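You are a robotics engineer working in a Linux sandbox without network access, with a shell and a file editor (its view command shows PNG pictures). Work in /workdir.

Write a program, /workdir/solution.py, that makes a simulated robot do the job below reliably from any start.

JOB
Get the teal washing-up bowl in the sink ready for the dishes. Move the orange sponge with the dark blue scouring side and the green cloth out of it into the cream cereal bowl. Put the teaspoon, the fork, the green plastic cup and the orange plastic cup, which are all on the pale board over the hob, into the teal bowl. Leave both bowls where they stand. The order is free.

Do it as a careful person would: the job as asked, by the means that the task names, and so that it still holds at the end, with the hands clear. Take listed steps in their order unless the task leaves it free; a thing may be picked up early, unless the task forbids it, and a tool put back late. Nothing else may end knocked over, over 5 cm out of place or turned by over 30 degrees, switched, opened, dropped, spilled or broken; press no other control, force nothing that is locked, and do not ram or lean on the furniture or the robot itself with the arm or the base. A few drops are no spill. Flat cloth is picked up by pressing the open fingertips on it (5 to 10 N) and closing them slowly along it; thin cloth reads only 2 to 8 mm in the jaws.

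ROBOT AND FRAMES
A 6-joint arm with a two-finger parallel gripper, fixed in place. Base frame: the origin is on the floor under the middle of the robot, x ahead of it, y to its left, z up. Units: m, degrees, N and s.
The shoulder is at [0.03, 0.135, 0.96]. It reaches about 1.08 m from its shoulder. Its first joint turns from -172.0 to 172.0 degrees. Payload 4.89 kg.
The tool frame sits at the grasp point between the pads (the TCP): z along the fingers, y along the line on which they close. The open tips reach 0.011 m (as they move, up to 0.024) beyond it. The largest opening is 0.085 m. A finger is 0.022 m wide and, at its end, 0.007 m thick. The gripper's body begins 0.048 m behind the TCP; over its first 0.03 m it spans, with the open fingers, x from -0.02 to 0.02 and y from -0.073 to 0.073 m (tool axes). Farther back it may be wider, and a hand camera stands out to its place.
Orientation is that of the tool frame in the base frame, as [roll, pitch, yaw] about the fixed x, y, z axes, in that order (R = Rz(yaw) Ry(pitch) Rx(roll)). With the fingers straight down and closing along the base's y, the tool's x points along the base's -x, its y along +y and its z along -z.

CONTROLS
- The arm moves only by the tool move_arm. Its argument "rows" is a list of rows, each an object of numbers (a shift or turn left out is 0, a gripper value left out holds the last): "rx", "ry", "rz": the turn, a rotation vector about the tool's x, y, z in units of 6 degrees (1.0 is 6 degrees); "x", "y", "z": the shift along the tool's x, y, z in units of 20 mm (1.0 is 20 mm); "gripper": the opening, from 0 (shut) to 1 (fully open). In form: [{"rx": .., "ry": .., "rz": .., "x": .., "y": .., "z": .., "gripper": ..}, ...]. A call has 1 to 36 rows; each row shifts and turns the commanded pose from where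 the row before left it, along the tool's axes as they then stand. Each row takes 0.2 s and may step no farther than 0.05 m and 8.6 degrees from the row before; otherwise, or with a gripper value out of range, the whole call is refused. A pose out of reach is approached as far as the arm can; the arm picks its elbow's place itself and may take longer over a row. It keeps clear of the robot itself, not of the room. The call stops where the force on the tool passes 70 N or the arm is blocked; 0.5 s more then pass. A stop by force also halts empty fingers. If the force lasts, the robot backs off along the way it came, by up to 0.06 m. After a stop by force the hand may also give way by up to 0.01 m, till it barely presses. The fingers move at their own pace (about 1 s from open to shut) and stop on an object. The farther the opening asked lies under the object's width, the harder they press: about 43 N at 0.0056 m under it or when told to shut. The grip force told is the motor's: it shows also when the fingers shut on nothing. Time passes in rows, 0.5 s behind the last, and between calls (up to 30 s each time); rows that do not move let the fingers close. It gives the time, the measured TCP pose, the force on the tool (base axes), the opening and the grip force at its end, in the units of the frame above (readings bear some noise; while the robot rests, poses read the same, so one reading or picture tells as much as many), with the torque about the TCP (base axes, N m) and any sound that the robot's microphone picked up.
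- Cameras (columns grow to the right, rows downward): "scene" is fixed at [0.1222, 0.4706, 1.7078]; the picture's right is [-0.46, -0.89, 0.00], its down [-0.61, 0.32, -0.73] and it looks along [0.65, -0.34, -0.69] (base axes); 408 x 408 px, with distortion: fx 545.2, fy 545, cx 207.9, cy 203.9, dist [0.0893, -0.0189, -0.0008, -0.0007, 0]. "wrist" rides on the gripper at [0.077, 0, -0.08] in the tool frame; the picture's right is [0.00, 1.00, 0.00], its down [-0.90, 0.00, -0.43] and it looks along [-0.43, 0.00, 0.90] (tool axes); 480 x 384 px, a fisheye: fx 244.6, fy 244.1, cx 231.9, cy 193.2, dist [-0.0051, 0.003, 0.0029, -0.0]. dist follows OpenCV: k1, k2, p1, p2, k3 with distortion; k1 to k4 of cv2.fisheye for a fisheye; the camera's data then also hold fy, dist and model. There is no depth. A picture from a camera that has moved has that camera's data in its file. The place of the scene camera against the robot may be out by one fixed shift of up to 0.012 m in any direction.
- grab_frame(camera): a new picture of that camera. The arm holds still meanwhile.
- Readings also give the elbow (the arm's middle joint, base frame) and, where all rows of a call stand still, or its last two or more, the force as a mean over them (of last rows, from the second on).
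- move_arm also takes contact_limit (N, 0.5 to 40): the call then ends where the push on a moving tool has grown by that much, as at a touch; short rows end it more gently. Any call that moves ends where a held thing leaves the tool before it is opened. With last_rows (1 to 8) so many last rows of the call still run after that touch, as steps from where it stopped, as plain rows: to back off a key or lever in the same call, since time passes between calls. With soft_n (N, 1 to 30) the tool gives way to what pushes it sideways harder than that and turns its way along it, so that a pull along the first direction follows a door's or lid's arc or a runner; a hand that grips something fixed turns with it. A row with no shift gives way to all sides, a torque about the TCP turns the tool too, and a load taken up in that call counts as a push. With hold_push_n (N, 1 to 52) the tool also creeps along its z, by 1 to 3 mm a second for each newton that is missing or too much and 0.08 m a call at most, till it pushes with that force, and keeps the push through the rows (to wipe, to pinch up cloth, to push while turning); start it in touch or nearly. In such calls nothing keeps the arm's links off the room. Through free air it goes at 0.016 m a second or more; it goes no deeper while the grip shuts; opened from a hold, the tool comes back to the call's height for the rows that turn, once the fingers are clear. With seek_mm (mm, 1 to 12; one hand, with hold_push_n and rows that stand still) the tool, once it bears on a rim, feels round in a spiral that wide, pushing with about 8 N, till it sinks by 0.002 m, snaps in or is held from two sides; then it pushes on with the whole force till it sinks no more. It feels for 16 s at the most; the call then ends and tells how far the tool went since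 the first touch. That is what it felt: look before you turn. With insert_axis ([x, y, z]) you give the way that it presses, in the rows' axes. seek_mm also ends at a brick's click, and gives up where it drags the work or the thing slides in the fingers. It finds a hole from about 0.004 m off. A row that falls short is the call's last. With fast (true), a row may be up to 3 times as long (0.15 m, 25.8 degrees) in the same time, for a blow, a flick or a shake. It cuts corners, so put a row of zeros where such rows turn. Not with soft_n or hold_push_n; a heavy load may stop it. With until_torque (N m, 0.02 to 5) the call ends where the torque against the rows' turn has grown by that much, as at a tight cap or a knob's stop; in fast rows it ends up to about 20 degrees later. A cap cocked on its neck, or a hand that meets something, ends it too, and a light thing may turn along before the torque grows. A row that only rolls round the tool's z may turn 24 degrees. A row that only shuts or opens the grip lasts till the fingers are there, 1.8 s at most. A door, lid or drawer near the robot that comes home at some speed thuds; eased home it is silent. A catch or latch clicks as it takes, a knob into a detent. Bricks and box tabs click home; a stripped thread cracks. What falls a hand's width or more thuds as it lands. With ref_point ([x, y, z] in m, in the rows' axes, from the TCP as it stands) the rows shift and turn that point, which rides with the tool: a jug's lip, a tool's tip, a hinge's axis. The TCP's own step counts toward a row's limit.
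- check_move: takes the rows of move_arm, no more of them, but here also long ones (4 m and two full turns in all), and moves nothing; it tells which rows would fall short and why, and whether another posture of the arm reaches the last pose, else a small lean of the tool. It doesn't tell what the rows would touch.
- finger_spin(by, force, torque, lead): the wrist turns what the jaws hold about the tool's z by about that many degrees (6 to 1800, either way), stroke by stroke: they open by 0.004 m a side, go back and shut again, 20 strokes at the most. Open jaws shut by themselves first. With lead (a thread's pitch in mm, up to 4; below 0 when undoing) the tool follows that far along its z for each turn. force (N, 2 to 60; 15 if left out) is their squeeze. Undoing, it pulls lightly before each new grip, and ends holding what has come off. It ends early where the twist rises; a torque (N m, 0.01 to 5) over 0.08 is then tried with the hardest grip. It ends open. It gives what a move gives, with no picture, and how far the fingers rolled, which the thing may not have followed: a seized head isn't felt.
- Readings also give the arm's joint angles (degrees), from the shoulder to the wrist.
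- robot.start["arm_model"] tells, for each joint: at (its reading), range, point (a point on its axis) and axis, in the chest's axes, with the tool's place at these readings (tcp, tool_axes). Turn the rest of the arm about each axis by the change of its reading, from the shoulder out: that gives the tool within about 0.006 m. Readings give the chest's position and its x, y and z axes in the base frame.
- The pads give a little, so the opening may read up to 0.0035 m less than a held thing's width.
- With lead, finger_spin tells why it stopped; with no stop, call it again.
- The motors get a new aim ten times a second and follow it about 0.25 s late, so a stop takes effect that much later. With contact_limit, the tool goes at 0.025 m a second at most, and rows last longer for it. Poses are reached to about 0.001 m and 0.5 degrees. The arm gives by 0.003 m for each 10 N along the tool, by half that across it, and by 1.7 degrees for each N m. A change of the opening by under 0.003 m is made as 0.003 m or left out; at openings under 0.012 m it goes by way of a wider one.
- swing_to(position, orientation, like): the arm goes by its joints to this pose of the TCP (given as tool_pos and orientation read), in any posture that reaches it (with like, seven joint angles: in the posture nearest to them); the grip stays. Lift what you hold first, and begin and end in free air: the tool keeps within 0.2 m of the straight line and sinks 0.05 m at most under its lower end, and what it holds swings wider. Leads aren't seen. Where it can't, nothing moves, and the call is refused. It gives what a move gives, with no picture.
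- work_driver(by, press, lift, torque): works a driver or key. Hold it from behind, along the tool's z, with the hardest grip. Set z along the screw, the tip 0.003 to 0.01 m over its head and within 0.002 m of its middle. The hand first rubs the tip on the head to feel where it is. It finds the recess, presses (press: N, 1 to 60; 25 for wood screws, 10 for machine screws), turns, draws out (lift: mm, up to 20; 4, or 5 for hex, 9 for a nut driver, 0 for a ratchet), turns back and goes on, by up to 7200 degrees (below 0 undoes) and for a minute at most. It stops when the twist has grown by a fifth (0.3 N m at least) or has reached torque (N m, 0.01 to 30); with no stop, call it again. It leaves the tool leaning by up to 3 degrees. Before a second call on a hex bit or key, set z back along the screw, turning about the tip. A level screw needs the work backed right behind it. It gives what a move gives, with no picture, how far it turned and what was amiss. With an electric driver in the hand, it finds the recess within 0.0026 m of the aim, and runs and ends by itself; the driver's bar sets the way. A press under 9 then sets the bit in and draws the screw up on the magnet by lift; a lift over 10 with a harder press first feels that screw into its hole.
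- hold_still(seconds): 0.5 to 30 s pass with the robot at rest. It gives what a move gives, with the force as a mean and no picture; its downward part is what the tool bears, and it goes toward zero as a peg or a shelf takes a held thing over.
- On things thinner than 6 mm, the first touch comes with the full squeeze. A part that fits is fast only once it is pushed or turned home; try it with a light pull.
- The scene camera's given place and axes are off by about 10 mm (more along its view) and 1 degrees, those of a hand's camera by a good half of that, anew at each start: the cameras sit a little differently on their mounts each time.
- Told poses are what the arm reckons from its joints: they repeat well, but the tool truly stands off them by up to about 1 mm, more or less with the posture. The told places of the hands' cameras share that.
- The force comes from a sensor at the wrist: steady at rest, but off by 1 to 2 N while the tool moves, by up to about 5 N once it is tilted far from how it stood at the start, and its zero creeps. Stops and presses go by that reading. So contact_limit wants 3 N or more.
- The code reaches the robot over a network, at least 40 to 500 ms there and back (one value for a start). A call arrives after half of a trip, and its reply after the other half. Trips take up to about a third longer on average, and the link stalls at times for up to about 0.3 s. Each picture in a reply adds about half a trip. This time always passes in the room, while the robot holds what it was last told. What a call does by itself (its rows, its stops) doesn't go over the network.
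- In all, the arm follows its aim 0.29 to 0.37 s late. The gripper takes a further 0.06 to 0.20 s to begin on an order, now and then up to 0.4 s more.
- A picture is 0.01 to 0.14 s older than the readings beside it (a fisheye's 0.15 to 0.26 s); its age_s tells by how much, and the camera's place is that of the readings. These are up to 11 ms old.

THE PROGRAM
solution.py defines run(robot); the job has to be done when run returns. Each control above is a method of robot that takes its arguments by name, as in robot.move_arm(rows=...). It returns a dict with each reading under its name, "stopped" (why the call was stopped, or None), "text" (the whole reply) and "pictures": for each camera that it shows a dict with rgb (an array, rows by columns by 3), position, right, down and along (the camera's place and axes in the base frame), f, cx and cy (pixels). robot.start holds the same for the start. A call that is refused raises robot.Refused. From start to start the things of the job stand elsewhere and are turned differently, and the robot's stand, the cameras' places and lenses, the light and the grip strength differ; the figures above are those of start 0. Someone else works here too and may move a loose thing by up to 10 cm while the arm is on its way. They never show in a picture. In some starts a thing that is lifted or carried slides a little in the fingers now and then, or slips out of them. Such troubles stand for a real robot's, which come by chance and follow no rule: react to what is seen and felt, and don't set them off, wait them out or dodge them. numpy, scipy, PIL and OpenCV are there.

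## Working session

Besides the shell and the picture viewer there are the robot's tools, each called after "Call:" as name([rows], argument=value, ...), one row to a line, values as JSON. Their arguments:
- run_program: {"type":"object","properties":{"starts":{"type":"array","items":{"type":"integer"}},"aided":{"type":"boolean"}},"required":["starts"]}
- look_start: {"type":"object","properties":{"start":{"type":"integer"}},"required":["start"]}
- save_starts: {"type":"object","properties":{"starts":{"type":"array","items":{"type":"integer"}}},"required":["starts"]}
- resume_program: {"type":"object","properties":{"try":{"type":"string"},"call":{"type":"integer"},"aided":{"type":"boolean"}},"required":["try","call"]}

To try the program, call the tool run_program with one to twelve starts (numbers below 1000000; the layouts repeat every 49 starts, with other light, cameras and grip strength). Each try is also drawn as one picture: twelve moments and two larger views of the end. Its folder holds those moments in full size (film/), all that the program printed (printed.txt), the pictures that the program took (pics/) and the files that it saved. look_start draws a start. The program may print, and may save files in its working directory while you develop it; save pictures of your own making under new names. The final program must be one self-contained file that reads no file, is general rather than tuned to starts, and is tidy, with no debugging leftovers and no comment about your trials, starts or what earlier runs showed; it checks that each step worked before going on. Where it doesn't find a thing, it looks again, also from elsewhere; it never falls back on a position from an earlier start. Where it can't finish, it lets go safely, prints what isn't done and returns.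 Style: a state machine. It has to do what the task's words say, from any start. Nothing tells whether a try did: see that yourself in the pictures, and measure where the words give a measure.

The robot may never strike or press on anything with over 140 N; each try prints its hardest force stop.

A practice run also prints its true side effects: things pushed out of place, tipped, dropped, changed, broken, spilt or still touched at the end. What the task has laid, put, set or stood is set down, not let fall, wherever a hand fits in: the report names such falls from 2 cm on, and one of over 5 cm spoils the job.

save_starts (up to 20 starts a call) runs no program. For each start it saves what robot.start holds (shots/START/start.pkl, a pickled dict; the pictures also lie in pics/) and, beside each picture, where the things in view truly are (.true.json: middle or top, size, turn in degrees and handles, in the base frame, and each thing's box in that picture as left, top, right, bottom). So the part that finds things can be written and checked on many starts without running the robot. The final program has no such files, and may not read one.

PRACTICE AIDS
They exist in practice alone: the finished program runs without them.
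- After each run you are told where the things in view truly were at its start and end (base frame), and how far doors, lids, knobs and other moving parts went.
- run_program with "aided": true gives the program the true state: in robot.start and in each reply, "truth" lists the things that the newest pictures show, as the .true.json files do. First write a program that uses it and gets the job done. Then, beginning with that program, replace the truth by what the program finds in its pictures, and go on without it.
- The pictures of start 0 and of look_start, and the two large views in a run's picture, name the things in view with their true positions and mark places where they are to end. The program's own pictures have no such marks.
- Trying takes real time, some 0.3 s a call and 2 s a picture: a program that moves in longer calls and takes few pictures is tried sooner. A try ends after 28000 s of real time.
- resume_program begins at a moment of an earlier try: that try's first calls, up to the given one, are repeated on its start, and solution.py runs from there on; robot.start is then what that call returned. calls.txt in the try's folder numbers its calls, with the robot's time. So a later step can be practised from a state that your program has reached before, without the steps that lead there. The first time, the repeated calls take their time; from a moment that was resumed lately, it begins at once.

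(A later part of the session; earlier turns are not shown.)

```bash
cd /workdir && cat src/40_things.py src/50_job.py; cat dev/wrap.py dev/lib.py dev/scan.py
```

```text
# ------------------------------------------------------------------------------ things

def best_of(options, what):
    """The option of highest merit among (merit, option) pairs."""
    merit, option = max(options, key=lambda o: o[0], default=(None, None))
    if option is None:
        raise Trouble(f"no room for the hand to {what}")
    return option


def roominess(gap):
    """Merit of a clearance: more is better, up to what is plenty."""
    return 1000 * min(gap, 0.02)


class Thing:
    """One thing to be moved. The state machine calls find, grasp, place and arrived in turn."""

    colours = ()

    def __init__(self, name, kitchen):
        self.name, self.kitchen, self.arm = name, kitchen, kitchen.arm

    @property
    def pose(self):
        return self.kitchen.poses[self.name]

    def remember(self, pose):
        if pose is None:
            self.kitchen.poses.pop(self.name, None)
        else:
            self.kitchen.poses[self.name] = pose
        return pose is not None

    def holding(self):
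        low, high = self.grip_widths
        return low < self.arm.width < high and self.arm.squeeze > 4

    def check_hold(self):
        if not self.holding():
            raise Trouble(f"the {self.name} is not in the hand (opening {self.arm.width:.4f})")

    def hover_over(self, home, aim_for, height, step=0.03):
        """Carry the thing to a bowl, and see that the bowl is still there."""
        for _ in range(3):
            before = self.kitchen.poses[home].centre
            self.arm.travel(self.arm.within_reach(aim_for(before)), height, step=step)
            self.check_hold()
            self.kitchen.follow(home, [self.kitchen.snap()])
            if apart(before, self.kitchen.poses[home].centre) < 0.015:
                return


class Cloth(Thing):
    colours = ("lime",)
    grip_widths = (0.0012, 0.04)
    CARRY_Z = 1.18

    def patch(self, views, middle, half):
        """The points of the largest patch of cloth around this place; none if there is none."""
        axis = np.arange(-half, half, 0.005)
        spots = middle + corners(axis, axis, (0.0,)).reshape(len(axis), len(axis), 3)
        spots[..., 2] = self.kitchen.ground(spots) + 0.015
        blobs = triangulate_blob(views, self.colours, spots)
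        return blobs[0] if blobs and len(blobs[0]) > 80 else np.zeros((0, 3))

    def in_basin(self, view):
        patch = self.patch([view], self.kitchen.basin, 0.1)
        return patch[[self.kitchen.in_basin(p) for p in patch]]

    def find(self):
        patch = self.in_basin(self.kitchen.look_at_basin())
        if not len(patch):
            raise Trouble("the cloth is not in sight")
        self.spot = patch.mean(0)

    def grasp(self):
        kitchen, arm = self.kitchen, self.arm
        spot = level(self.spot, float(kitchen.ground(self.spot)) + 0.03)
        tree, out = kitchen.obstacles(), arm.azimuth(spot)
        options = []
        for facing, lean in itertools.product((20, -35, 45, -60, 90, 150, -150), (8, 16)):
            aim = Aim(spot, out + facing - 180, lean, out)
            if arm.reaches(aim, aim.by(UP * 0.15)):
                gap = clearance(tree, [aim.by(UP * z) for z in (0, 0.05, 0.1, 0.15)], 0.06)
                options.append((roominess(gap) - abs(facing - 20) / 15 - lean / 4, aim))
        aim = best_of(options, "take the cloth")
        arm.travel(aim.by([-0.03, 0, 0.2]), CRUISE_Z, opening=0.06)
        arm.move(aim.by(UP * 0.06))
        arm.feel(aim.by(UP * -0.035), 4)
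        arm.grip(0.06, 0.06, 0.06, hold_push_n=7)
        arm.grip(*np.linspace(0.055, 0, 12), hold_push_n=7)
        arm.grip(0, 0)
        arm.move(aim.by(UP * 0.1), aim.by([-0.04, 0, 0.2]), step=0.02)

    def place(self):
        kitchen, arm = self.kitchen, self.arm
        out = arm.azimuth(kitchen.bowl)
        self.hover_over("bowl", lambda bowl: Aim(level(bowl, self.CARRY_Z) - 0.09 * along(out + 20),
                                                 out - 160), self.CARRY_Z, 0.025)
        above = arm.within_reach(Aim(level(kitchen.bowl, self.CARRY_Z - 0.02), out - 160, 10, out))
        arm.move(above, step=0.02)
        low = Aim(level(kitchen.bowl, BOWL_RIM_Z + 0.005), out - 100)
        arm.move(Aim(level(kitchen.bowl, 1.05), out - 160), low, step=0.008)
        arm.feel(low.at_height(0.945), 6)
        arm.grip(0.026, 0.026)
        arm.move(low.at_height(1.07), step=0.02)

    def arrived(self):
        view = self.kitchen.look_over(self.kitchen.bowl, 1.1)
        self.kitchen.follow("bowl", [view])
        patch = self.patch([view], self.kitchen.bowl, 0.15)
        return len(patch) > 0 and apart(patch.mean(0), self.kitchen.bowl) < 0.035


class Sponge(Thing):
    colours = ("orange", "blue")
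    grip_widths = (0.004, 0.09)
    CARRY_Z = 1.13

    def seek(self, views, middle, low, half=0.12):
        axis = np.arange(-half, half, 0.008)
        heights = np.arange(low, low + 0.12, 0.008)
        spots = level(middle) + corners(axis, axis, heights).reshape(len(axis), -1, len(heights), 3)
        return self.remember(fit_sponge(views, spots))

    def look_in_basin(self):
        kitchen = self.kitchen
        views = [kitchen.look_from(Aim(level(kitchen.basin + shift, z), spin, 10, 0))
                 for shift, z, spin in (([-0.04, 0.0, 0], 1.0, 75), ([-0.03, -0.01, 0], 1.0, 15))]
        return self.seek(views, kitchen.basin, BASIN_FLOOR_Z, 0.11)

    def find(self):
        if not self.look_in_basin():
            raise Trouble("the sponge is not in sight")

    def stance(self):
        """The middle of the top edge, the heading it leans toward, and by how much."""
        normal = self.pose.axes[:, 2] * math.copysign(1, self.pose.axes[2, 2])
        top = self.pose.centre + SPONGE_HALF[1] * unit(UP - normal * normal[2])
        return top, heading_of(-normal), math.degrees(math.asin(normal[2]))

    def reach_for_edge(self, point, heading, opening):
        """An aim at this point whose fingers close along the heading."""
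        tree, options = self.kitchen.obstacles("sponge"), []
        for spin, lean, flip in itertools.product((90, -90), (0, 8, 16, 24), (0, 180)):
            aim = Aim(point, heading + spin, lean, heading + spin + flip)
            if self.arm.reaches(aim, aim.back(0.1)):
                gap = clearance(tree, [aim, aim.back(0.05), aim.back(0.1)], opening)
                options.append((roominess(gap) - abs(lean - 8) / 3 - abs(wrap(aim.spin)) / 60, aim))
        return best_of(options, "take the sponge")

    def approach(self, aim, opening):
        over = level(self.kitchen.basin + [-0.03, 0, 0], 1.0)
        self.arm.move(aim.at(over), aim.back(0.08), aim.by(UP * 0.025), opening=opening)

    def stand_up(self, top, heading, tilt):
        """Draw the top edge off the wall, so that a finger fits behind it."""
        aim = self.reach_for_edge(top + UP * 0.021 + 0.002 * along(heading), heading, 0.0)
        self.approach(aim, 0.0)
        self.arm.feel(aim.by(UP * -0.003))
        pull = 2 * SPONGE_HALF[1] * math.sin(math.radians(tilt)) + 0.004
        self.arm.move(self.arm.aim.by(-pull * along(heading)), step=0.005)
        self.arm.move(self.arm.aim.by(UP * 0.02), step=0.004)
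        self.arm.move(self.arm.aim.back(0.08))

    def grasp(self):
        for _ in range(3):
            top, heading, tilt = self.stance()
            print("sponge", self.pose.centre.round(4), top.round(4), round(heading), round(tilt), self.pose.score)
            behind = top + 0.033 * along(heading)
            if tilt > 40:
                raise Trouble("the sponge lies flat")
            if self.kitchen.ground(behind) < top[2] - 0.02 or tilt < 6:
                break
            self.stand_up(top, heading, tilt)
            self.find()
        aim = self.reach_for_edge(top - UP * 0.003, heading, 0.05)
        self.approach(aim.by(UP * 0.01), 0.05)
        self.arm.feel(aim, 4)
        self.arm.grip(0.025)
        self.arm.grip(0.01)
        self.arm.move(aim.by(UP * 0.03), aim.at(level(self.kitchen.basin + [-0.03, 0, 0], 1.0)),
                      step=0.02)

    def plan_lay(self, bowl):
        """An aim that brings the sponge in sideways, its middle over the bowl's."""
        tree, options = self.kitchen.obstacles("bowl", "sponge"), []
        for toward, spin in itertools.product(range(-90, 136, 15), (-90, 90)):
            aim = Aim(level(bowl, 0.99) - 0.026 * along(toward), toward + spin, 48, toward)
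            path = [aim, aim.back(0.06), aim.by(UP * 0.1)]
            if self.arm.reaches(*path):
                options.append((roominess(clearance(tree, path, 0.036) - 0.02)
                                - abs(toward - 90) / 30 - abs(wrap(aim.spin)) / 30, aim))
        return best_of(options, "lay the sponge down")

    def place(self):
        kitchen, arm = self.kitchen, self.arm
        self.remember(None)
        self.hover_over("bowl", lambda bowl: self.plan_lay(bowl).by(UP * 0.12), self.CARRY_Z)
        aim = self.plan_lay(kitchen.bowl)
        arm.move(aim.by(UP * 0.05), step=0.02)
        arm.feel(aim.by(UP * -0.008), 4)
        upper = aim.pose.axes[:, 1] * np.sign(aim.pose.axes[2, 1])
        arm.move(arm.aim.by(0.012 * upper), step=0.003, opening=0.036)
        arm.move(arm.aim.back(0.05), step=0.01)
        self.press()

    def press(self):
        """Push the sponge down into the bowl."""
        bowl = self.kitchen.bowl
        aim = Aim(level(bowl, 1.06), self.arm.azimuth(bowl) + 80)
        self.arm.travel(aim, 1.07, opening=0.033)
        self.arm.move(aim.at_height(1.035))
        self.arm.feel(aim.at_height(0.96), 25)
        self.arm.move(aim.at_height(CRUISE_Z), step=0.02)

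    def arrived(self):
        kitchen = self.kitchen
        views = [kitchen.look_over(kitchen.bowl + shift, 1.12)
                 for shift in ([0, -0.06, 0], [-0.02, 0.05, 0])]
        kitchen.follow("bowl", views)
        if not self.seek(views, kitchen.bowl, 0.93):
            return False
        print("sponge in bowl", (self.pose.centre - kitchen.bowl).round(3), self.stance()[2], self.pose.score)
        return apart(self.pose.centre, kitchen.bowl) < 0.045


class Cutlery(Thing):
    grip_widths = (0.002, 0.02)
    CARRY_Z = 1.12

    def others_on_board(self):
        return [name for name in CUTLERY if name != self.name and name in self.kitchen.poses
                and not self.kitchen.in_basin(self.kitchen.poses[name].centre)]

    def seek(self, views, middle, half):
        found = self.kitchen.cutlery_on_board(views, [self.name] + self.others_on_board(),
                                              middle, half)
        return self.remember(found.get(self.name))

    def find(self):
        kitchen = self.kitchen
        if self.name not in kitchen.poses:
            if not self.seek(kitchen.look_at_board(), kitchen.board.centre, 0.21):
                raise Trouble(f"the {self.name} is not in sight")

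    def plan_grasp(self):
        """The merit of the best way to take the piece, and that aim."""
        arm, tree, options = self.arm, self.kitchen.obstacles(self.name), []
        heading, out = heading_of(self.pose.axes[:, 0]), arm.azimuth(self.pose.centre)
        leans = [(0, 0)] + list(itertools.product((8, 16, 24), (-60, -30, 0, 30, 60)))
        for offset, spin, (lean, side) in itertools.product(
                (-0.005, -0.02, 0.008), (0, 9, -9, 180, 171, 189), leans):
            point = level(self.pose.apply(np.array([offset, 0, 0])), BOARD_Z + 0.023)
            aim = Aim(point, heading + spin, lean, out + side)
            if aim.pose.axes[2, 0] > -0.15 and arm.reaches(aim, aim.back(0.08)):
                gap = clearance(tree, [aim, aim.back(0.04), aim.back(0.08)], 0.03)
                cost = lean / 2 + 300 * abs(offset + 0.005) + abs(wrap(2 * spin)) / 4
                options.append((roominess(gap) - cost, (gap, aim)))
        return best_of(options, f"take the {self.name}")

    def grasp(self):
        kitchen, arm = self.kitchen, self.arm
        for _ in range(4):
            before, (_, aim) = self.pose, self.plan_grasp()
            view = kitchen.look_from(aim.back(0.08).at_height(1.04))
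            if not self.seek([view], kitchen.board.centre, 0.21):
                raise Trouble(f"the {self.name} is no longer where it was")
            print(self.name, self.pose.centre.round(4), heading_of(self.pose.axes[:, 0]), self.pose.score)
            if apart(before.centre, self.pose.centre) < 0.025:
                break
        gap, aim = self.plan_grasp()
        print("gap", gap, aim)
        arm.travel(aim.back(0.07), 1.03, opening=0.03)
        arm.move(aim.back(0.025))
        if not arm.feel(aim.back(-0.008)) or arm.aim.point[2] > aim.point[2] + 0.012:
            raise Trouble(f"the fingers did not come down beside the {self.name}")
        arm.move(arm.aim.by(UP * 0.002), step=0.003)
        arm.grip(0.0)
        self.grip_aim, self.grip_offset = aim, self.pose.local(aim.point)[0]
        arm.move(arm.aim.by(UP * 0.02), aim.back(0.08), step=0.015)

    def plan_lay(self, basin):
        """An aim that lays the piece level across the middle of the washing-up bowl."""
        kitchen, aim = self.kitchen, self.grip_aim
        lying = [heading_of(pose.axes[:, 0]) for name, pose in kitchen.poses.items()
                 if name in CUTLERY and name != self.name and kitchen.in_basin(pose.centre)]
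        forward = np.sign(aim.pose.axes[:, 0] @ self.pose.axes[:, 0])
        tree, options = kitchen.obstacles(*CUTLERY), []
        z = BASIN_FLOOR_Z + (0.056 if self.name == "fork" else 0.025)
        for spin in range(-180, 180, 5):
            point = level(basin, z) - forward * self.grip_offset * along(spin)
            lay = aim.turned(spin - aim.spin).at(point)
            path = [lay.by(UP * rise) for rise in (0, 0.04, 0.08, 0.12)]
            if self.arm.reaches(*path):
                askew = abs(wrap(2 * (spin - (lying[0] if lying else 100)))) / 2
                merit = roominess(clearance(tree, path, 0.026) + 0.008) - askew / 2
                options.append((merit - 2 * (spin > 0), lay))
        return best_of(options, f"lay the {self.name} down")

    def place(self):
        kitchen, arm = self.kitchen, self.arm
        self.hover_over("basin", lambda basin: self.plan_lay(basin).by([-0.03, 0, 0]).at_height(1.02),
                        self.CARRY_Z)
        aim = self.plan_lay(kitchen.basin)
        arm.move(aim.by(UP * 0.1), aim.by(UP * 0.04), step=0.025)
        arm.feel(aim.at_height(BASIN_FLOOR_Z + 0.018))
        self.check_hold()
        self.laid_z = arm.aim.point[2] - 0.017
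        arm.grip(0.026)
        arm.move(aim.by(UP * 0.1), aim.by([-0.03, 0, 0]).at_height(1.0), step=0.025)

    def arrived(self):
        kitchen = self.kitchen
        view = kitchen.look_at_basin()
        plan = PlanMap(level(kitchen.basin, self.laid_z), 0.125)
        inside = np.linalg.norm((plan.points - kitchen.basin)[..., :2], axis=-1) < 0.12
        found = plan.find_cutlery([self.name], *plan.steel(view, inside), least=0.15)
        if found: print(self.name, "in basin", (found[self.name].centre - kitchen.basin).round(3), found[self.name].score)
        return self.remember(found.get(self.name))


class Cup(Thing):
    grip_widths = (0.055, 0.08)
    CARRY_Z = 1.125
    GRIP_HEIGHT = 0.078

    @property
    def colours(self):
        return SHAPES[self.name].colours

    def seek(self, views, middle, half):
        spots = plan_grid(level(middle, BOARD_Z + CUP_HEIGHT / 2), half, half, 0.01)
        return self.remember(find_upright(views, SHAPES[self.name], spots))

    def find(self):
        kitchen = self.kitchen
        if self.name not in kitchen.poses:
            if not self.seek(kitchen.look_at_board(), kitchen.board.centre, 0.21):
                raise Trouble(f"the {self.name} is not in sight")

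    def plan_grasp(self):
        arm, tree, options = self.arm, self.kitchen.obstacles(self.name), []
        point = self.pose.centre + UP * (self.GRIP_HEIGHT - CUP_HEIGHT / 2)
        out = arm.azimuth(point)
        for side, lean in itertools.product((8, 20, 35, 55, 75, -30, -50, -70), range(20, 51, 5)):
            aim = Aim(point, out + side - 180, lean, out + side)
            path = [aim, aim.back(0.04), self.hover(aim), aim.by([-0.02, 0, 0.04])]
            if arm.reaches(*path):
                gap = clearance(tree, path, FULL_OPENING)
                options.append((roominess(gap) - abs(lean - 25) / 3 - abs(side) / 20, (gap, aim)))
        return best_of(options, f"take the {self.name}")

    @staticmethod
    def hover(aim):
        return aim.back(0.06).by(UP * 0.02)

    def grasp(self):
        kitchen, arm = self.kitchen, self.arm
        for _ in range(4):
            before, (_, aim) = self.pose, self.plan_grasp()
            if not self.seek([kitchen.look_from(self.hover(aim))], before.centre, 0.12):
                raise Trouble(f"the {self.name} is no longer where it was")
            print(self.name, self.pose.centre.round(4))
            if apart(before.centre, self.pose.centre) < 0.008:
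                break
        gap, aim = self.plan_grasp()
        print("gap", gap, aim)
        arm.move(aim.back(0.06), step=0.02)
        if arm.feel(aim, 4):
            raise Trouble(f"the fingers touched something on their way to the {self.name}")
        arm.grip(0.07)
        arm.grip(0.066)
        self.grip_aim = aim
        arm.move(aim.by(UP * 0.01), aim.by([-0.02, 0, 0.04]), step=0.015)

    def plan_stand(self, basin):
        """An aim that stands the cup on the bowl's floor, clear of what is there; far side first."""
        kitchen, aim, options = self.kitchen, self.grip_aim, []
        tree, out = kitchen.obstacles(self.name), self.arm.azimuth(basin)
        things = kitchen.obstacles(self.name, "basin")
        for heading, radius in itertools.product(range(0, 360, 10), (0.042, 0.049)):
            foot = level(basin, BASIN_FLOOR_Z) + radius * along(heading)
            room = (things.query(foot + np.outer(np.linspace(0, 0.1, 11), UP))[0]
                    - np.linspace(0.026, 0.037, 11)).min()
            for side in (8, 25, 45, -30, -50):
                stand = aim.turned(out + side - aim.toward).at(foot + UP * self.GRIP_HEIGHT)
                path = [stand, stand.by(UP * 0.05), stand.by(UP * 0.11), stand.back(0.05)]
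                if room > -0.02 and self.arm.reaches(*path):
                    gap = clearance(tree, path, FULL_OPENING)
                    merit = 2 * roominess(room) + roominess(gap + 0.008) - abs(side) / 20
                    options.append((merit + 6 * math.cos(math.radians(heading)), stand))
        return best_of(options, f"stand the {self.name} down")

    def place(self):
        kitchen, arm = self.kitchen, self.arm
        self.hover_over("basin", lambda basin: self.plan_stand(basin).at(
            level(basin + [-0.06, 0.01, 0], 1.05)), self.CARRY_Z)
        aim = self.plan_stand(kitchen.basin)
        arm.move(aim.by(UP * 0.11), aim.by(UP * 0.05), step=0.02)
        arm.feel(aim.by(UP * -0.008))
        self.check_hold()
        print("stand", aim, arm.aim.point)
        arm.grip(FULL_OPENING)
        arm.move(arm.aim.back(0.05), arm.aim.back(0.06).by(UP * 0.07), step=0.015)

    def arrived(self):
        kitchen = self.kitchen
        view = kitchen.look_at_basin()
        spots = plan_grid(level(kitchen.basin, BASIN_FLOOR_Z + CUP_HEIGHT / 2), 0.08, 0.08, 0.008)
        return self.remember(find_upright([view], SHAPES[self.name], spots))


# ----------------------------------------------------------------------- state machine

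class State(Enum):
    LOCATE = auto()
    SURVEY = auto()
    CHOOSE = auto()
    FIND = auto()
    GRASP = auto()
    PLACE = auto()
    VERIFY = auto()
    RECOVER = auto()
    PARK = auto()
    DONE = auto()


class Job:
    """Each state is a method that does its step and names the next state."""

    MOST_TRIES = 4

    def __init__(self, robot):
        self.robot, self.kitchen = robot, Kitchen(robot)
        self.arm = self.kitchen.arm
        self.things = [kind(name, self.kitchen) for kind, name in (
            (Cloth, "cloth"), (Sponge, "sponge"), (Cutlery, "teaspoon"), (Cutlery, "fork"),
            (Cup, "green cup"), (Cup, "orange cup"))]
        self.thing = None
        self.done, self.tries = set(), Counter()

    def run(self):
        state = State.LOCATE
        while state is not State.DONE:
            try:
                state = getattr(self, state.name.lower())()
            except (Trouble, self.robot.Refused) as trouble:
                print(f"{state.name}: {trouble}")
                state = State.DONE if state in (State.PARK, State.RECOVER) else State.RECOVER
        left = [thing.name for thing in self.things if thing.name not in self.done]
        print("Not done: " + ", ".join(left) if left else "The job is done.")

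    def locate(self):
        """Find the washing-up bowl roughly; it tells where the sink and the hob are."""
        kitchen, pictures = self.kitchen, self.robot.start["pictures"]
        spots = plan_grid(np.array([0.8, 0.0, 0.0]), 0.35, 0.6, 0.015)
        for view in (View(pictures["wrist"], kitchen.camera, self.arm.aim.pose, self.arm.width),
                     View(pictures["scene"], Camera())):
            pose = find_upright([view], SHAPES["basin"], spots, 0.4)
            if pose is not None:
                kitchen.sink, kitchen.poses["basin"] = pose.centre, pose
                return State.SURVEY
        return State.DONE

    def survey(self):
        """Look from several sides, calibrate the hand camera, and note what stands where."""
        kitchen, arm = self.kitchen, self.arm
        first = arm.within_reach(Aim(kitchen.sink + [-0.14, 0.31, 1.16], 0))
        arm.move(arm.aim.at([arm.aim.point[0], first.point[1], 1.22]), opening=FULL_OPENING)
        kitchen.balance_colours(kitchen.look_from(first))
        views = [kitchen.snap(), kitchen.look_from(first.by([0, -0.09, 0]).turned(-85)),
                 kitchen.look_over(kitchen.board.centre + [0.02, 0.04, 0], 1.14),
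                 kitchen.look_over(kitchen.board.centre + [0, -0.16, 0], 1.14),
                 kitchen.look_over(kitchen.sink + [-0.03, 0.01, 0], CRUISE_Z)]
        poses = {}
        for name, middle in (("basin", kitchen.sink), ("bowl", level(kitchen.board.centre)),
                             *((cup, kitchen.board.centre + UP * CUP_HEIGHT / 2) for cup in CUPS)):
            for spot in likely_spots(views, SHAPES[name], plan_grid(middle, 0.21, 0.21, 0.01), 1):
                poses[name] = upright(spot)
        calibrate(views, poses)
        kitchen.poses, kitchen.sink = poses, poses["basin"].centre
        poses.update(kitchen.cutlery_on_board(views[:4], list(CUTLERY), kitchen.board.centre, 0.21))
        print(kitchen.camera.mount.round(4), {n: p.centre.round(4) for n, p in poses.items()})
        return State.CHOOSE

    def choose(self):
        left = [thing for thing in self.things
                if thing.name not in self.done and self.tries[thing.name] < self.MOST_TRIES]
        if not left:
            return State.PARK
        self.thing = left[0]
        self.tries[self.thing.name] += 1
        print(f"Moving the {self.thing.name}.")
        return State.FIND

    def find(self):
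        self.thing.find()
        return State.GRASP

    def grasp(self):
        self.thing.grasp()
        self.thing.check_hold()
        self.kitchen.held = self.thing.colours or None
        return State.PLACE

    def place(self):
        self.thing.place()
        self.kitchen.held = ()
        return State.VERIFY

    def verify(self):
        if not self.thing.arrived():
            raise Trouble(f"the {self.thing.name} is not where it belongs")
        self.done.add(self.thing.name)
        return State.CHOOSE

    def recover(self):
        self.kitchen.snap(); self.robot.grab_frame(camera="scene")
        if self.kitchen.held != () and self.thing.holding() and self.tries[self.thing.name] < self.MOST_TRIES:
            self.tries[self.thing.name] += 1
            return State.PLACE
        self.kitchen.held = ()
        self.arm.move(self.arm.within_reach(self.arm.aim.at_height(max(CRUISE_Z, self.arm.aim.point[2]))))
        self.thing.remember(None)
        return State.CHOOSE

    def park(self):
        self.arm.travel(self.kitchen.overhead(self.kitchen.sink + [-0.25, 0.2, 0], 1.22), CRUISE_Z)
        return State.DONE


def run(robot):
    Job(robot).run()


# ---- development wrapper
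import pickle, time, traceback
_run = run
def run(robot):
    log = open('log.txt', 'w'); n = [0]; calls = [0]
    import builtins
    def say(*a):
        builtins.print(*a, file=log); log.flush()
    globals()['print'] = lambda *a: (say('#', *a), builtins.print(str(a[0])[:70]) if isinstance(a[0], str) and (a[0].split(':')[0].isupper() or a[0].startswith(('Not done', 'The job'))) else None)
    class Proxy:
        def __getattr__(self, name):
            f = getattr(robot, name)
            if name in ('start', 'Refused'): return f
            def call(**kw):
                r = f(**kw); calls[0] += 1
                if name != 'grab_frame':
                    say(calls[0], name, len(kw.get('rows', [])), {k: v for k, v in kw.items() if k != 'rows'}, 't', r['t'], r['tool_pos'], 'F', r['ft_force'], 'w', r['width'], r['grasp_force'], (r['stopped'] or '')[:70], [l for l in r['text'].split('\n') if 'sound' in l.lower() or 'heard' in l.lower()] or '')
                else:
                    n[0] += 1; cam = kw['camera']; d = dict(r['pictures'][cam])
                    d.update(tp=job.arm.aim.point, tR=job.arm.aim.pose.axes, width=job.arm.width, truth=r.get('truth'), mount=job.kitchen.camera.mount, gain=job.kitchen.camera.gain, held=job.kitchen.held)
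                    pickle.dump(d, open(f'f{n[0]:02d}_{cam}.pkl', 'wb'))
                    say(calls[0], 'picture', n[0], cam, *[f"| {t['name'][-6:]} {t['centre']} {t.get('yaw', '')} {t.get('tilt', '')}" for t in (r.get('truth') or []) if t['name'] in NAMES and moved(t)])
                return r
            return call
    last = {}; NAMES = ('scouring sponge', 'cereal bowl', 'microfibre cloth', 'teaspoon', 'washing-up bowl', 'fork', 'plastic cup')
    def moved(t):
        seen = last.setdefault(t['name'], [])
        if any(np.linalg.norm(np.array(t['centre']) - c) < 0.003 for c in seen[-(3 if 'cup' in t['name'] else 1):]): return False
        seen.append(np.array(t['centre'])); return True
    job = Job(Proxy())
    try: job.run()
    except Exception: builtins.print(traceback.format_exc()[-900:]); say(traceback.format_exc())
import glob,pickle,json,sys,time
exec(''.join(open(f).read() for f in sorted(glob.glob('/workdir/src/*.py'))))
def load(f): return pickle.load(open(f,'rb'))
def mkview(d,cam): return View(d,cam,Pose(d['tp'],d['tR']),d['width'])
def grid(ims,cols,f='/workdir/viz/s.png',sc=1):
    ims=[cv2.resize(i,None,fx=sc,fy=sc,interpolation=cv2.INTER_AREA if sc<1 else cv2.INTER_CUBIC) for i in ims]
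    H=max(i.shape[0] for i in ims);W=max(i.shape[1] for i in ims)
    ims=[cv2.copyMakeBorder(i,0,H-i.shape[0],0,W-i.shape[1],0) for i in ims]
    while len(ims)%cols: ims.append(ims[0]*0)
    cv2.imwrite(f,np.vstack([np.hstack(ims[i:i+cols]) for i in range(0,len(ims),cols)])[:,:,::-1])
PAL=dict(teal=(0,200,200),blue=(0,0,255),green=(0,160,0),lime=(130,255,0),orange=(255,120,0),cream=(255,255,120))
def classes(v):
    im=(v.picture['rgb']*.35).astype(np.uint8)
    for c,p in PAL.items(): im[v.mask((c,))>0]=p
    im[v.clear==0]=v.picture['rgb'][v.clear==0]//2+np.array([70,0,70],np.uint8)
    return im
SURVEYS=[0,6,9,11,13,14,20,22,31,40,44,48]
def survey(s):
    st=load(f'/workdir/runs/014_start{s}/start.pkl'); ds=[load(f) for f in sorted(glob.glob(f'/workdir/runs/014_start{s}/f*.pkl'))]
    T={}
    for d in ds:
        for t in d['truth']:
            n=t['name']
            if n=='plastic cup': n='orange' if t['centre'][1]-[x for x in st['truth'] if x['name']=='washing-up bowl'][0]['centre'][1]<.39 else 'green'
            T[n]=t
    return st,ds,T
def balance(v,W):
    P=level(W+BOARD_FROM_SINK,BOARD_Z)+corners(np.linspace(-.15,.1,12),np.linspace(-.05,.15,12),[0])
    c=v.sample(v.rgb,v.project(P)); return 1/np.median(c/c.mean(1,keepdims=True),0)
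def draw(im,v,shape,pose,col=(255,255,0),sc=1):
    for q in v.project(pose.apply(outline(v,shape,pose)[0])): cv2.circle(im,tuple(((q+.5)*sc).astype(int)),1,col,-1)
import sys,glob,re
for f in sorted(glob.glob(f'/workdir/runs/{sys.argv[1]}_start*/log.txt'),key=lambda f:int(f.split('start')[1].split('/')[0])):
    print('==',f.split('/')[-2],end=' '); cur='survey'; first=set()
    for l in open(f):
        if l.startswith('# Moving'): cur=l[13:].strip(' .\n'); print(f'\n  {cur}:',end='')
        elif re.match(r'# [A-Z]{4,}:',l): print(' !!'+l[2:].strip().replace('stopped in row','@').replace('the held thing left the tool; the commanded pose is now the measured one','LEFT')[:60],end='')
        elif ' picture ' in l:
            for m in re.finditer(r'\| +([a-z ]+?) \[([^\]]*)\] *(\S*) *(\d*)',l):
                n=m.group(1)
                if cur=='survey' and (n not in first or 'cup' in n): first.add(n); continue
                print(f" p{l.split()[2]} {n[-4:]}[{m.group(2).replace('0.','.').replace(',','')}]{m.group(4)}",end='')
    print()
```

View /workdir/start0/pics/000_scene.png

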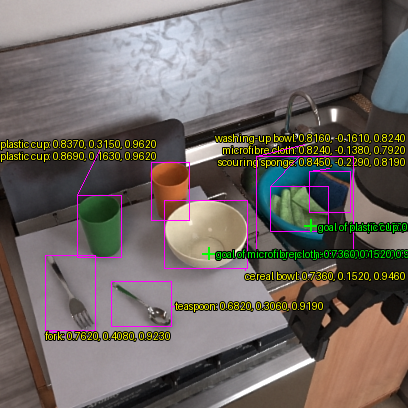

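```bash
cd /workdir && ls runs/017_start1 runs/017_start1/film && cat runs/017_start1/printed.txt | head -50 && python3 dev/scan.py 017 | cut -c1-260 | head -60; nproc
```

```text
runs/017_start1:
calls.txt
f01_wrist.pkl
f02_wrist.pkl
f03_wrist.pkl
f04_wrist.pkl
f05_wrist.pkl
f06_wrist.pkl
f07_wrist.pkl
f08_wrist.pkl
f09_wrist.pkl
f10_wrist.pkl
f11_wrist.pkl
f12_wrist.pkl
f13_wrist.pkl
f14_wrist.pkl
f15_wrist.pkl
f16_scene.pkl
f17_wrist.pkl
f18_wrist.pkl
f19_wrist.pkl
f20_scene.pkl
f21_wrist.pkl
f22_wrist.pkl
f23_wrist.pkl
f24_scene.pkl
f25_wrist.pkl
f26_wrist.pkl
f27_wrist.pkl
f28_scene.pkl
f29_wrist.pkl
f30_wrist.pkl
f31_wrist.pkl
f32_wrist.pkl
f33_wrist.pkl
f34_wrist.pkl
f35_wrist.pkl
f36_wrist.pkl
f37_scene.pkl
f38_wrist.pkl
f39_wrist.pkl
f40_wrist.pkl
f41_wrist.pkl
f42_wrist.pkl
f43_wrist.pkl
f44_wrist.pkl
f45_wrist.pkl
f46_wrist.pkl
film
film.png
log.txt
pics
printed.txt
solution.py

runs/017_start1/film:
00_0s.png
01_28s.png
02_53s.png
03_85s.png
04_105s.png
05_135s.png
06_152s.png
07_173s.png
08_199s.png
09_247s.png
10_276s.png
11_340s.png
PLACE: stopped in row 5: the held thing left the tool; the commanded p
FIND: the sponge is not in sight
FIND: the sponge is not in sight
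FIND: the sponge is not in sight
GRASP: the green cup is no longer where it was
Not done: sponge
== 017_start1 
  cloth: p8 loth[.672 .129 1.087] p9 loth[.738 .182 .955]
  sponge: p12 onge[.889 -.213 .82] p14 onge[.735 .184 1.082] !!PLACE: @ 5: LEFT p15 onge[.74 .175 .988]
  sponge: !!FIND: the sponge is not in sight
  sponge: !!FIND: the sponge is not in sight
  sponge: !!FIND: the sponge is not in sight
  teaspoon: p30 poon[.834 -.159 1.001]0 p31 poon[.866 -.159 .781]0
  fork: p33 fork[.834 -.164 1.003]0 p34 poon[.867 -.163 .781]0 p34 bowl[.867 -.165 .824]0 p34 fork[.867 -.163 .817]7
  green cup: !!GRASP: the green cup is no longer where it was
  green cup: p42  cup[.809 -.156 1.025]1 p43  cup[.916 -.157 .824]0
  orange cup: p44  cup[.866 .163 .962]0 p45  cup[.807 -.155 1.028]1 p46  cup[.819 -.173 .824]0 p46  cup[.916 -.157 .824]0
== 017_start2 
  cloth: p8 loth[.607 .186 1.086] p9 loth[.668 .243 .956]
  sponge: p12 onge[.84 -.166 .82] p14 onge[.667 .245 1.082] !!PLACE: @ 5: LEFT p15 onge[.672 .235 .983]
  sponge: !!FIND: the sponge is not in sight
  sponge: !!FIND: the sponge is not in sight
  sponge: !!FIND: the sponge is not in sight
  teaspoon: p30 poon[.783 -.109 1.001]14 p31 poon[.814 -.11 .781]13
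  fork: p33 fork[.782 -.101 1.007]0 p34 poon[.811 -.106 .781]2 p34 bowl[.815 -.106 .824]0 p34 fork[.815 -.101 .812]16
  green cup: p36  cup[.756 -.095 1.02]1 p37  cup[.863 -.096 .824]0
  orange cup: p38  cup[.848 .172 .962]0 p40  cup[.767 -.113 .824]0
== 017_start3 
  cloth: p8 loth[.654 .165 1.1] p9 loth[.727 .233 .959]
  sponge: p12 onge[.89 -.166 .82] p14 onge[.711 .225 1.082] !!PLACE: @ 6: LEFT p15 onge[.72 .209 .98]
  sponge: !!FIND: the sponge is not in sight
  sponge: !!FIND: the sponge is not in sight
  sponge: !!FIND: the sponge is not in sight
  teaspoon: p30 poon[.836 -.108 1.0]2 p31 poon[.864 -.11 .781]0
  fork: !!GRASP: @ 7: LEFT p33 fork[.7 .434 .923]0
  fork: p39 fork[.834 -.102 1.004]1 p40 poon[.862 -.105 .781]4 p40 bowl[.865 -.106 .824]0 p40 fork[.864 -.101 .812]16
  green cup: p42  cup[.806 -.097 1.019]1 p43  cup[.913 -.097 .824]0
  orange cup: p44  cup[.929 .21 .962]0 p45  cup[.806 -.097 1.022]0 p46  cup[.818 -.115 .824]0 p46  cup[.913 -.097 .824]0
== 017_start5 
  cloth: p8 loth[.671 .131 1.092] p9 loth[.751 .185 .956]
  sponge: p12 onge[.889 -.213 .82] p14 onge[.738 .186 1.079] !!PLACE: @ 5: LEFT p15 onge[.73 .18 .979] p15 loth[.749 .187 .948]
  sponge: !!FIND: the sponge is not in sight
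  sponge: !!FIND: the sponge is not in sight
  sponge: !!FIND: the sponge is not in sight
  teaspoon: p30 poon[.837 -.157 1.002]4 p31 poon[.865 -.158 .781]5
  fork: p33 fork[.836 -.159 1.005]0 p34 fork[.866 -.158 .816]4
  green cup: p36  cup[.808 -.149 1.019]3 p37  cup[.916 -.148 .824]0
  orange cup: p38  cup[.894 .19 .962]0 p40  cup[.819 -.169 .824]0
== 017_start7 
  cloth: p8 loth[.649 .132 1.094] p9 loth[.725 .183 .956]
  sponge: p12 onge[.889 -.213 .82] p14 onge[.718 .188 1.08] p15 onge[.72 .172 .984]
  teaspoon: p18 poon[.837 -.158 1.0]4 p19 poon[.866 -.16 .781]5
  fork: p21 fork[.835 -.151 1.005]4 p22 poon[.864 -.155 .781]5 p22 bowl[.864 -.155 .824]0 p22 fork[.865 -.151 .813]20
  green cup: p24  cup[.806 -.145 1.022]0 p25  cup[.912 -.146 .824]0
  orange cup: p26  cup[.923 .145 .962]0 p27  cup[.806 -.145 1.026]1 p28  cup[.818 -.164 .824]0 p28  cup[.912 -.146 .824]0
== 017_start8 
  cloth: p8 loth[.602 .136 1.095] p9 loth[.672 .185 .954]
  sponge: p12 onge[.84 -.216 .82] p14 onge[.666 .195 1.082] !!PLACE: @ 5: LEFT p15 onge[.667 .176 .984]
  sponge: !!FIND: the sponge is not in sight
  sponge: !!FIND: the sponge is not in sight
  sponge: !!FIND: the sponge is not in sight
  teaspoon: p30 poon[.787 -.158 1.001]1 p31 poon[.816 -.16 .781]0
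  fork: p33 fork[.786 -.167 1.005]4 p34 poon[.817 -.166 .781]0 p34 bowl[.817 -.167 .824]0 p34 fork[.816 -.168 .818]3
  green cup: p36  cup[.755 -.155 1.023]0 p37  cup[.865 -.157 .824]0
  orange cup: p38  cup[.855 .146 .962]0 p39  cup[.759 -.154 1.021]1 p40  cup[.771 -.174 .824]0 p40  cup[.865 -.157 .824]0
== 017_start10 
2
```

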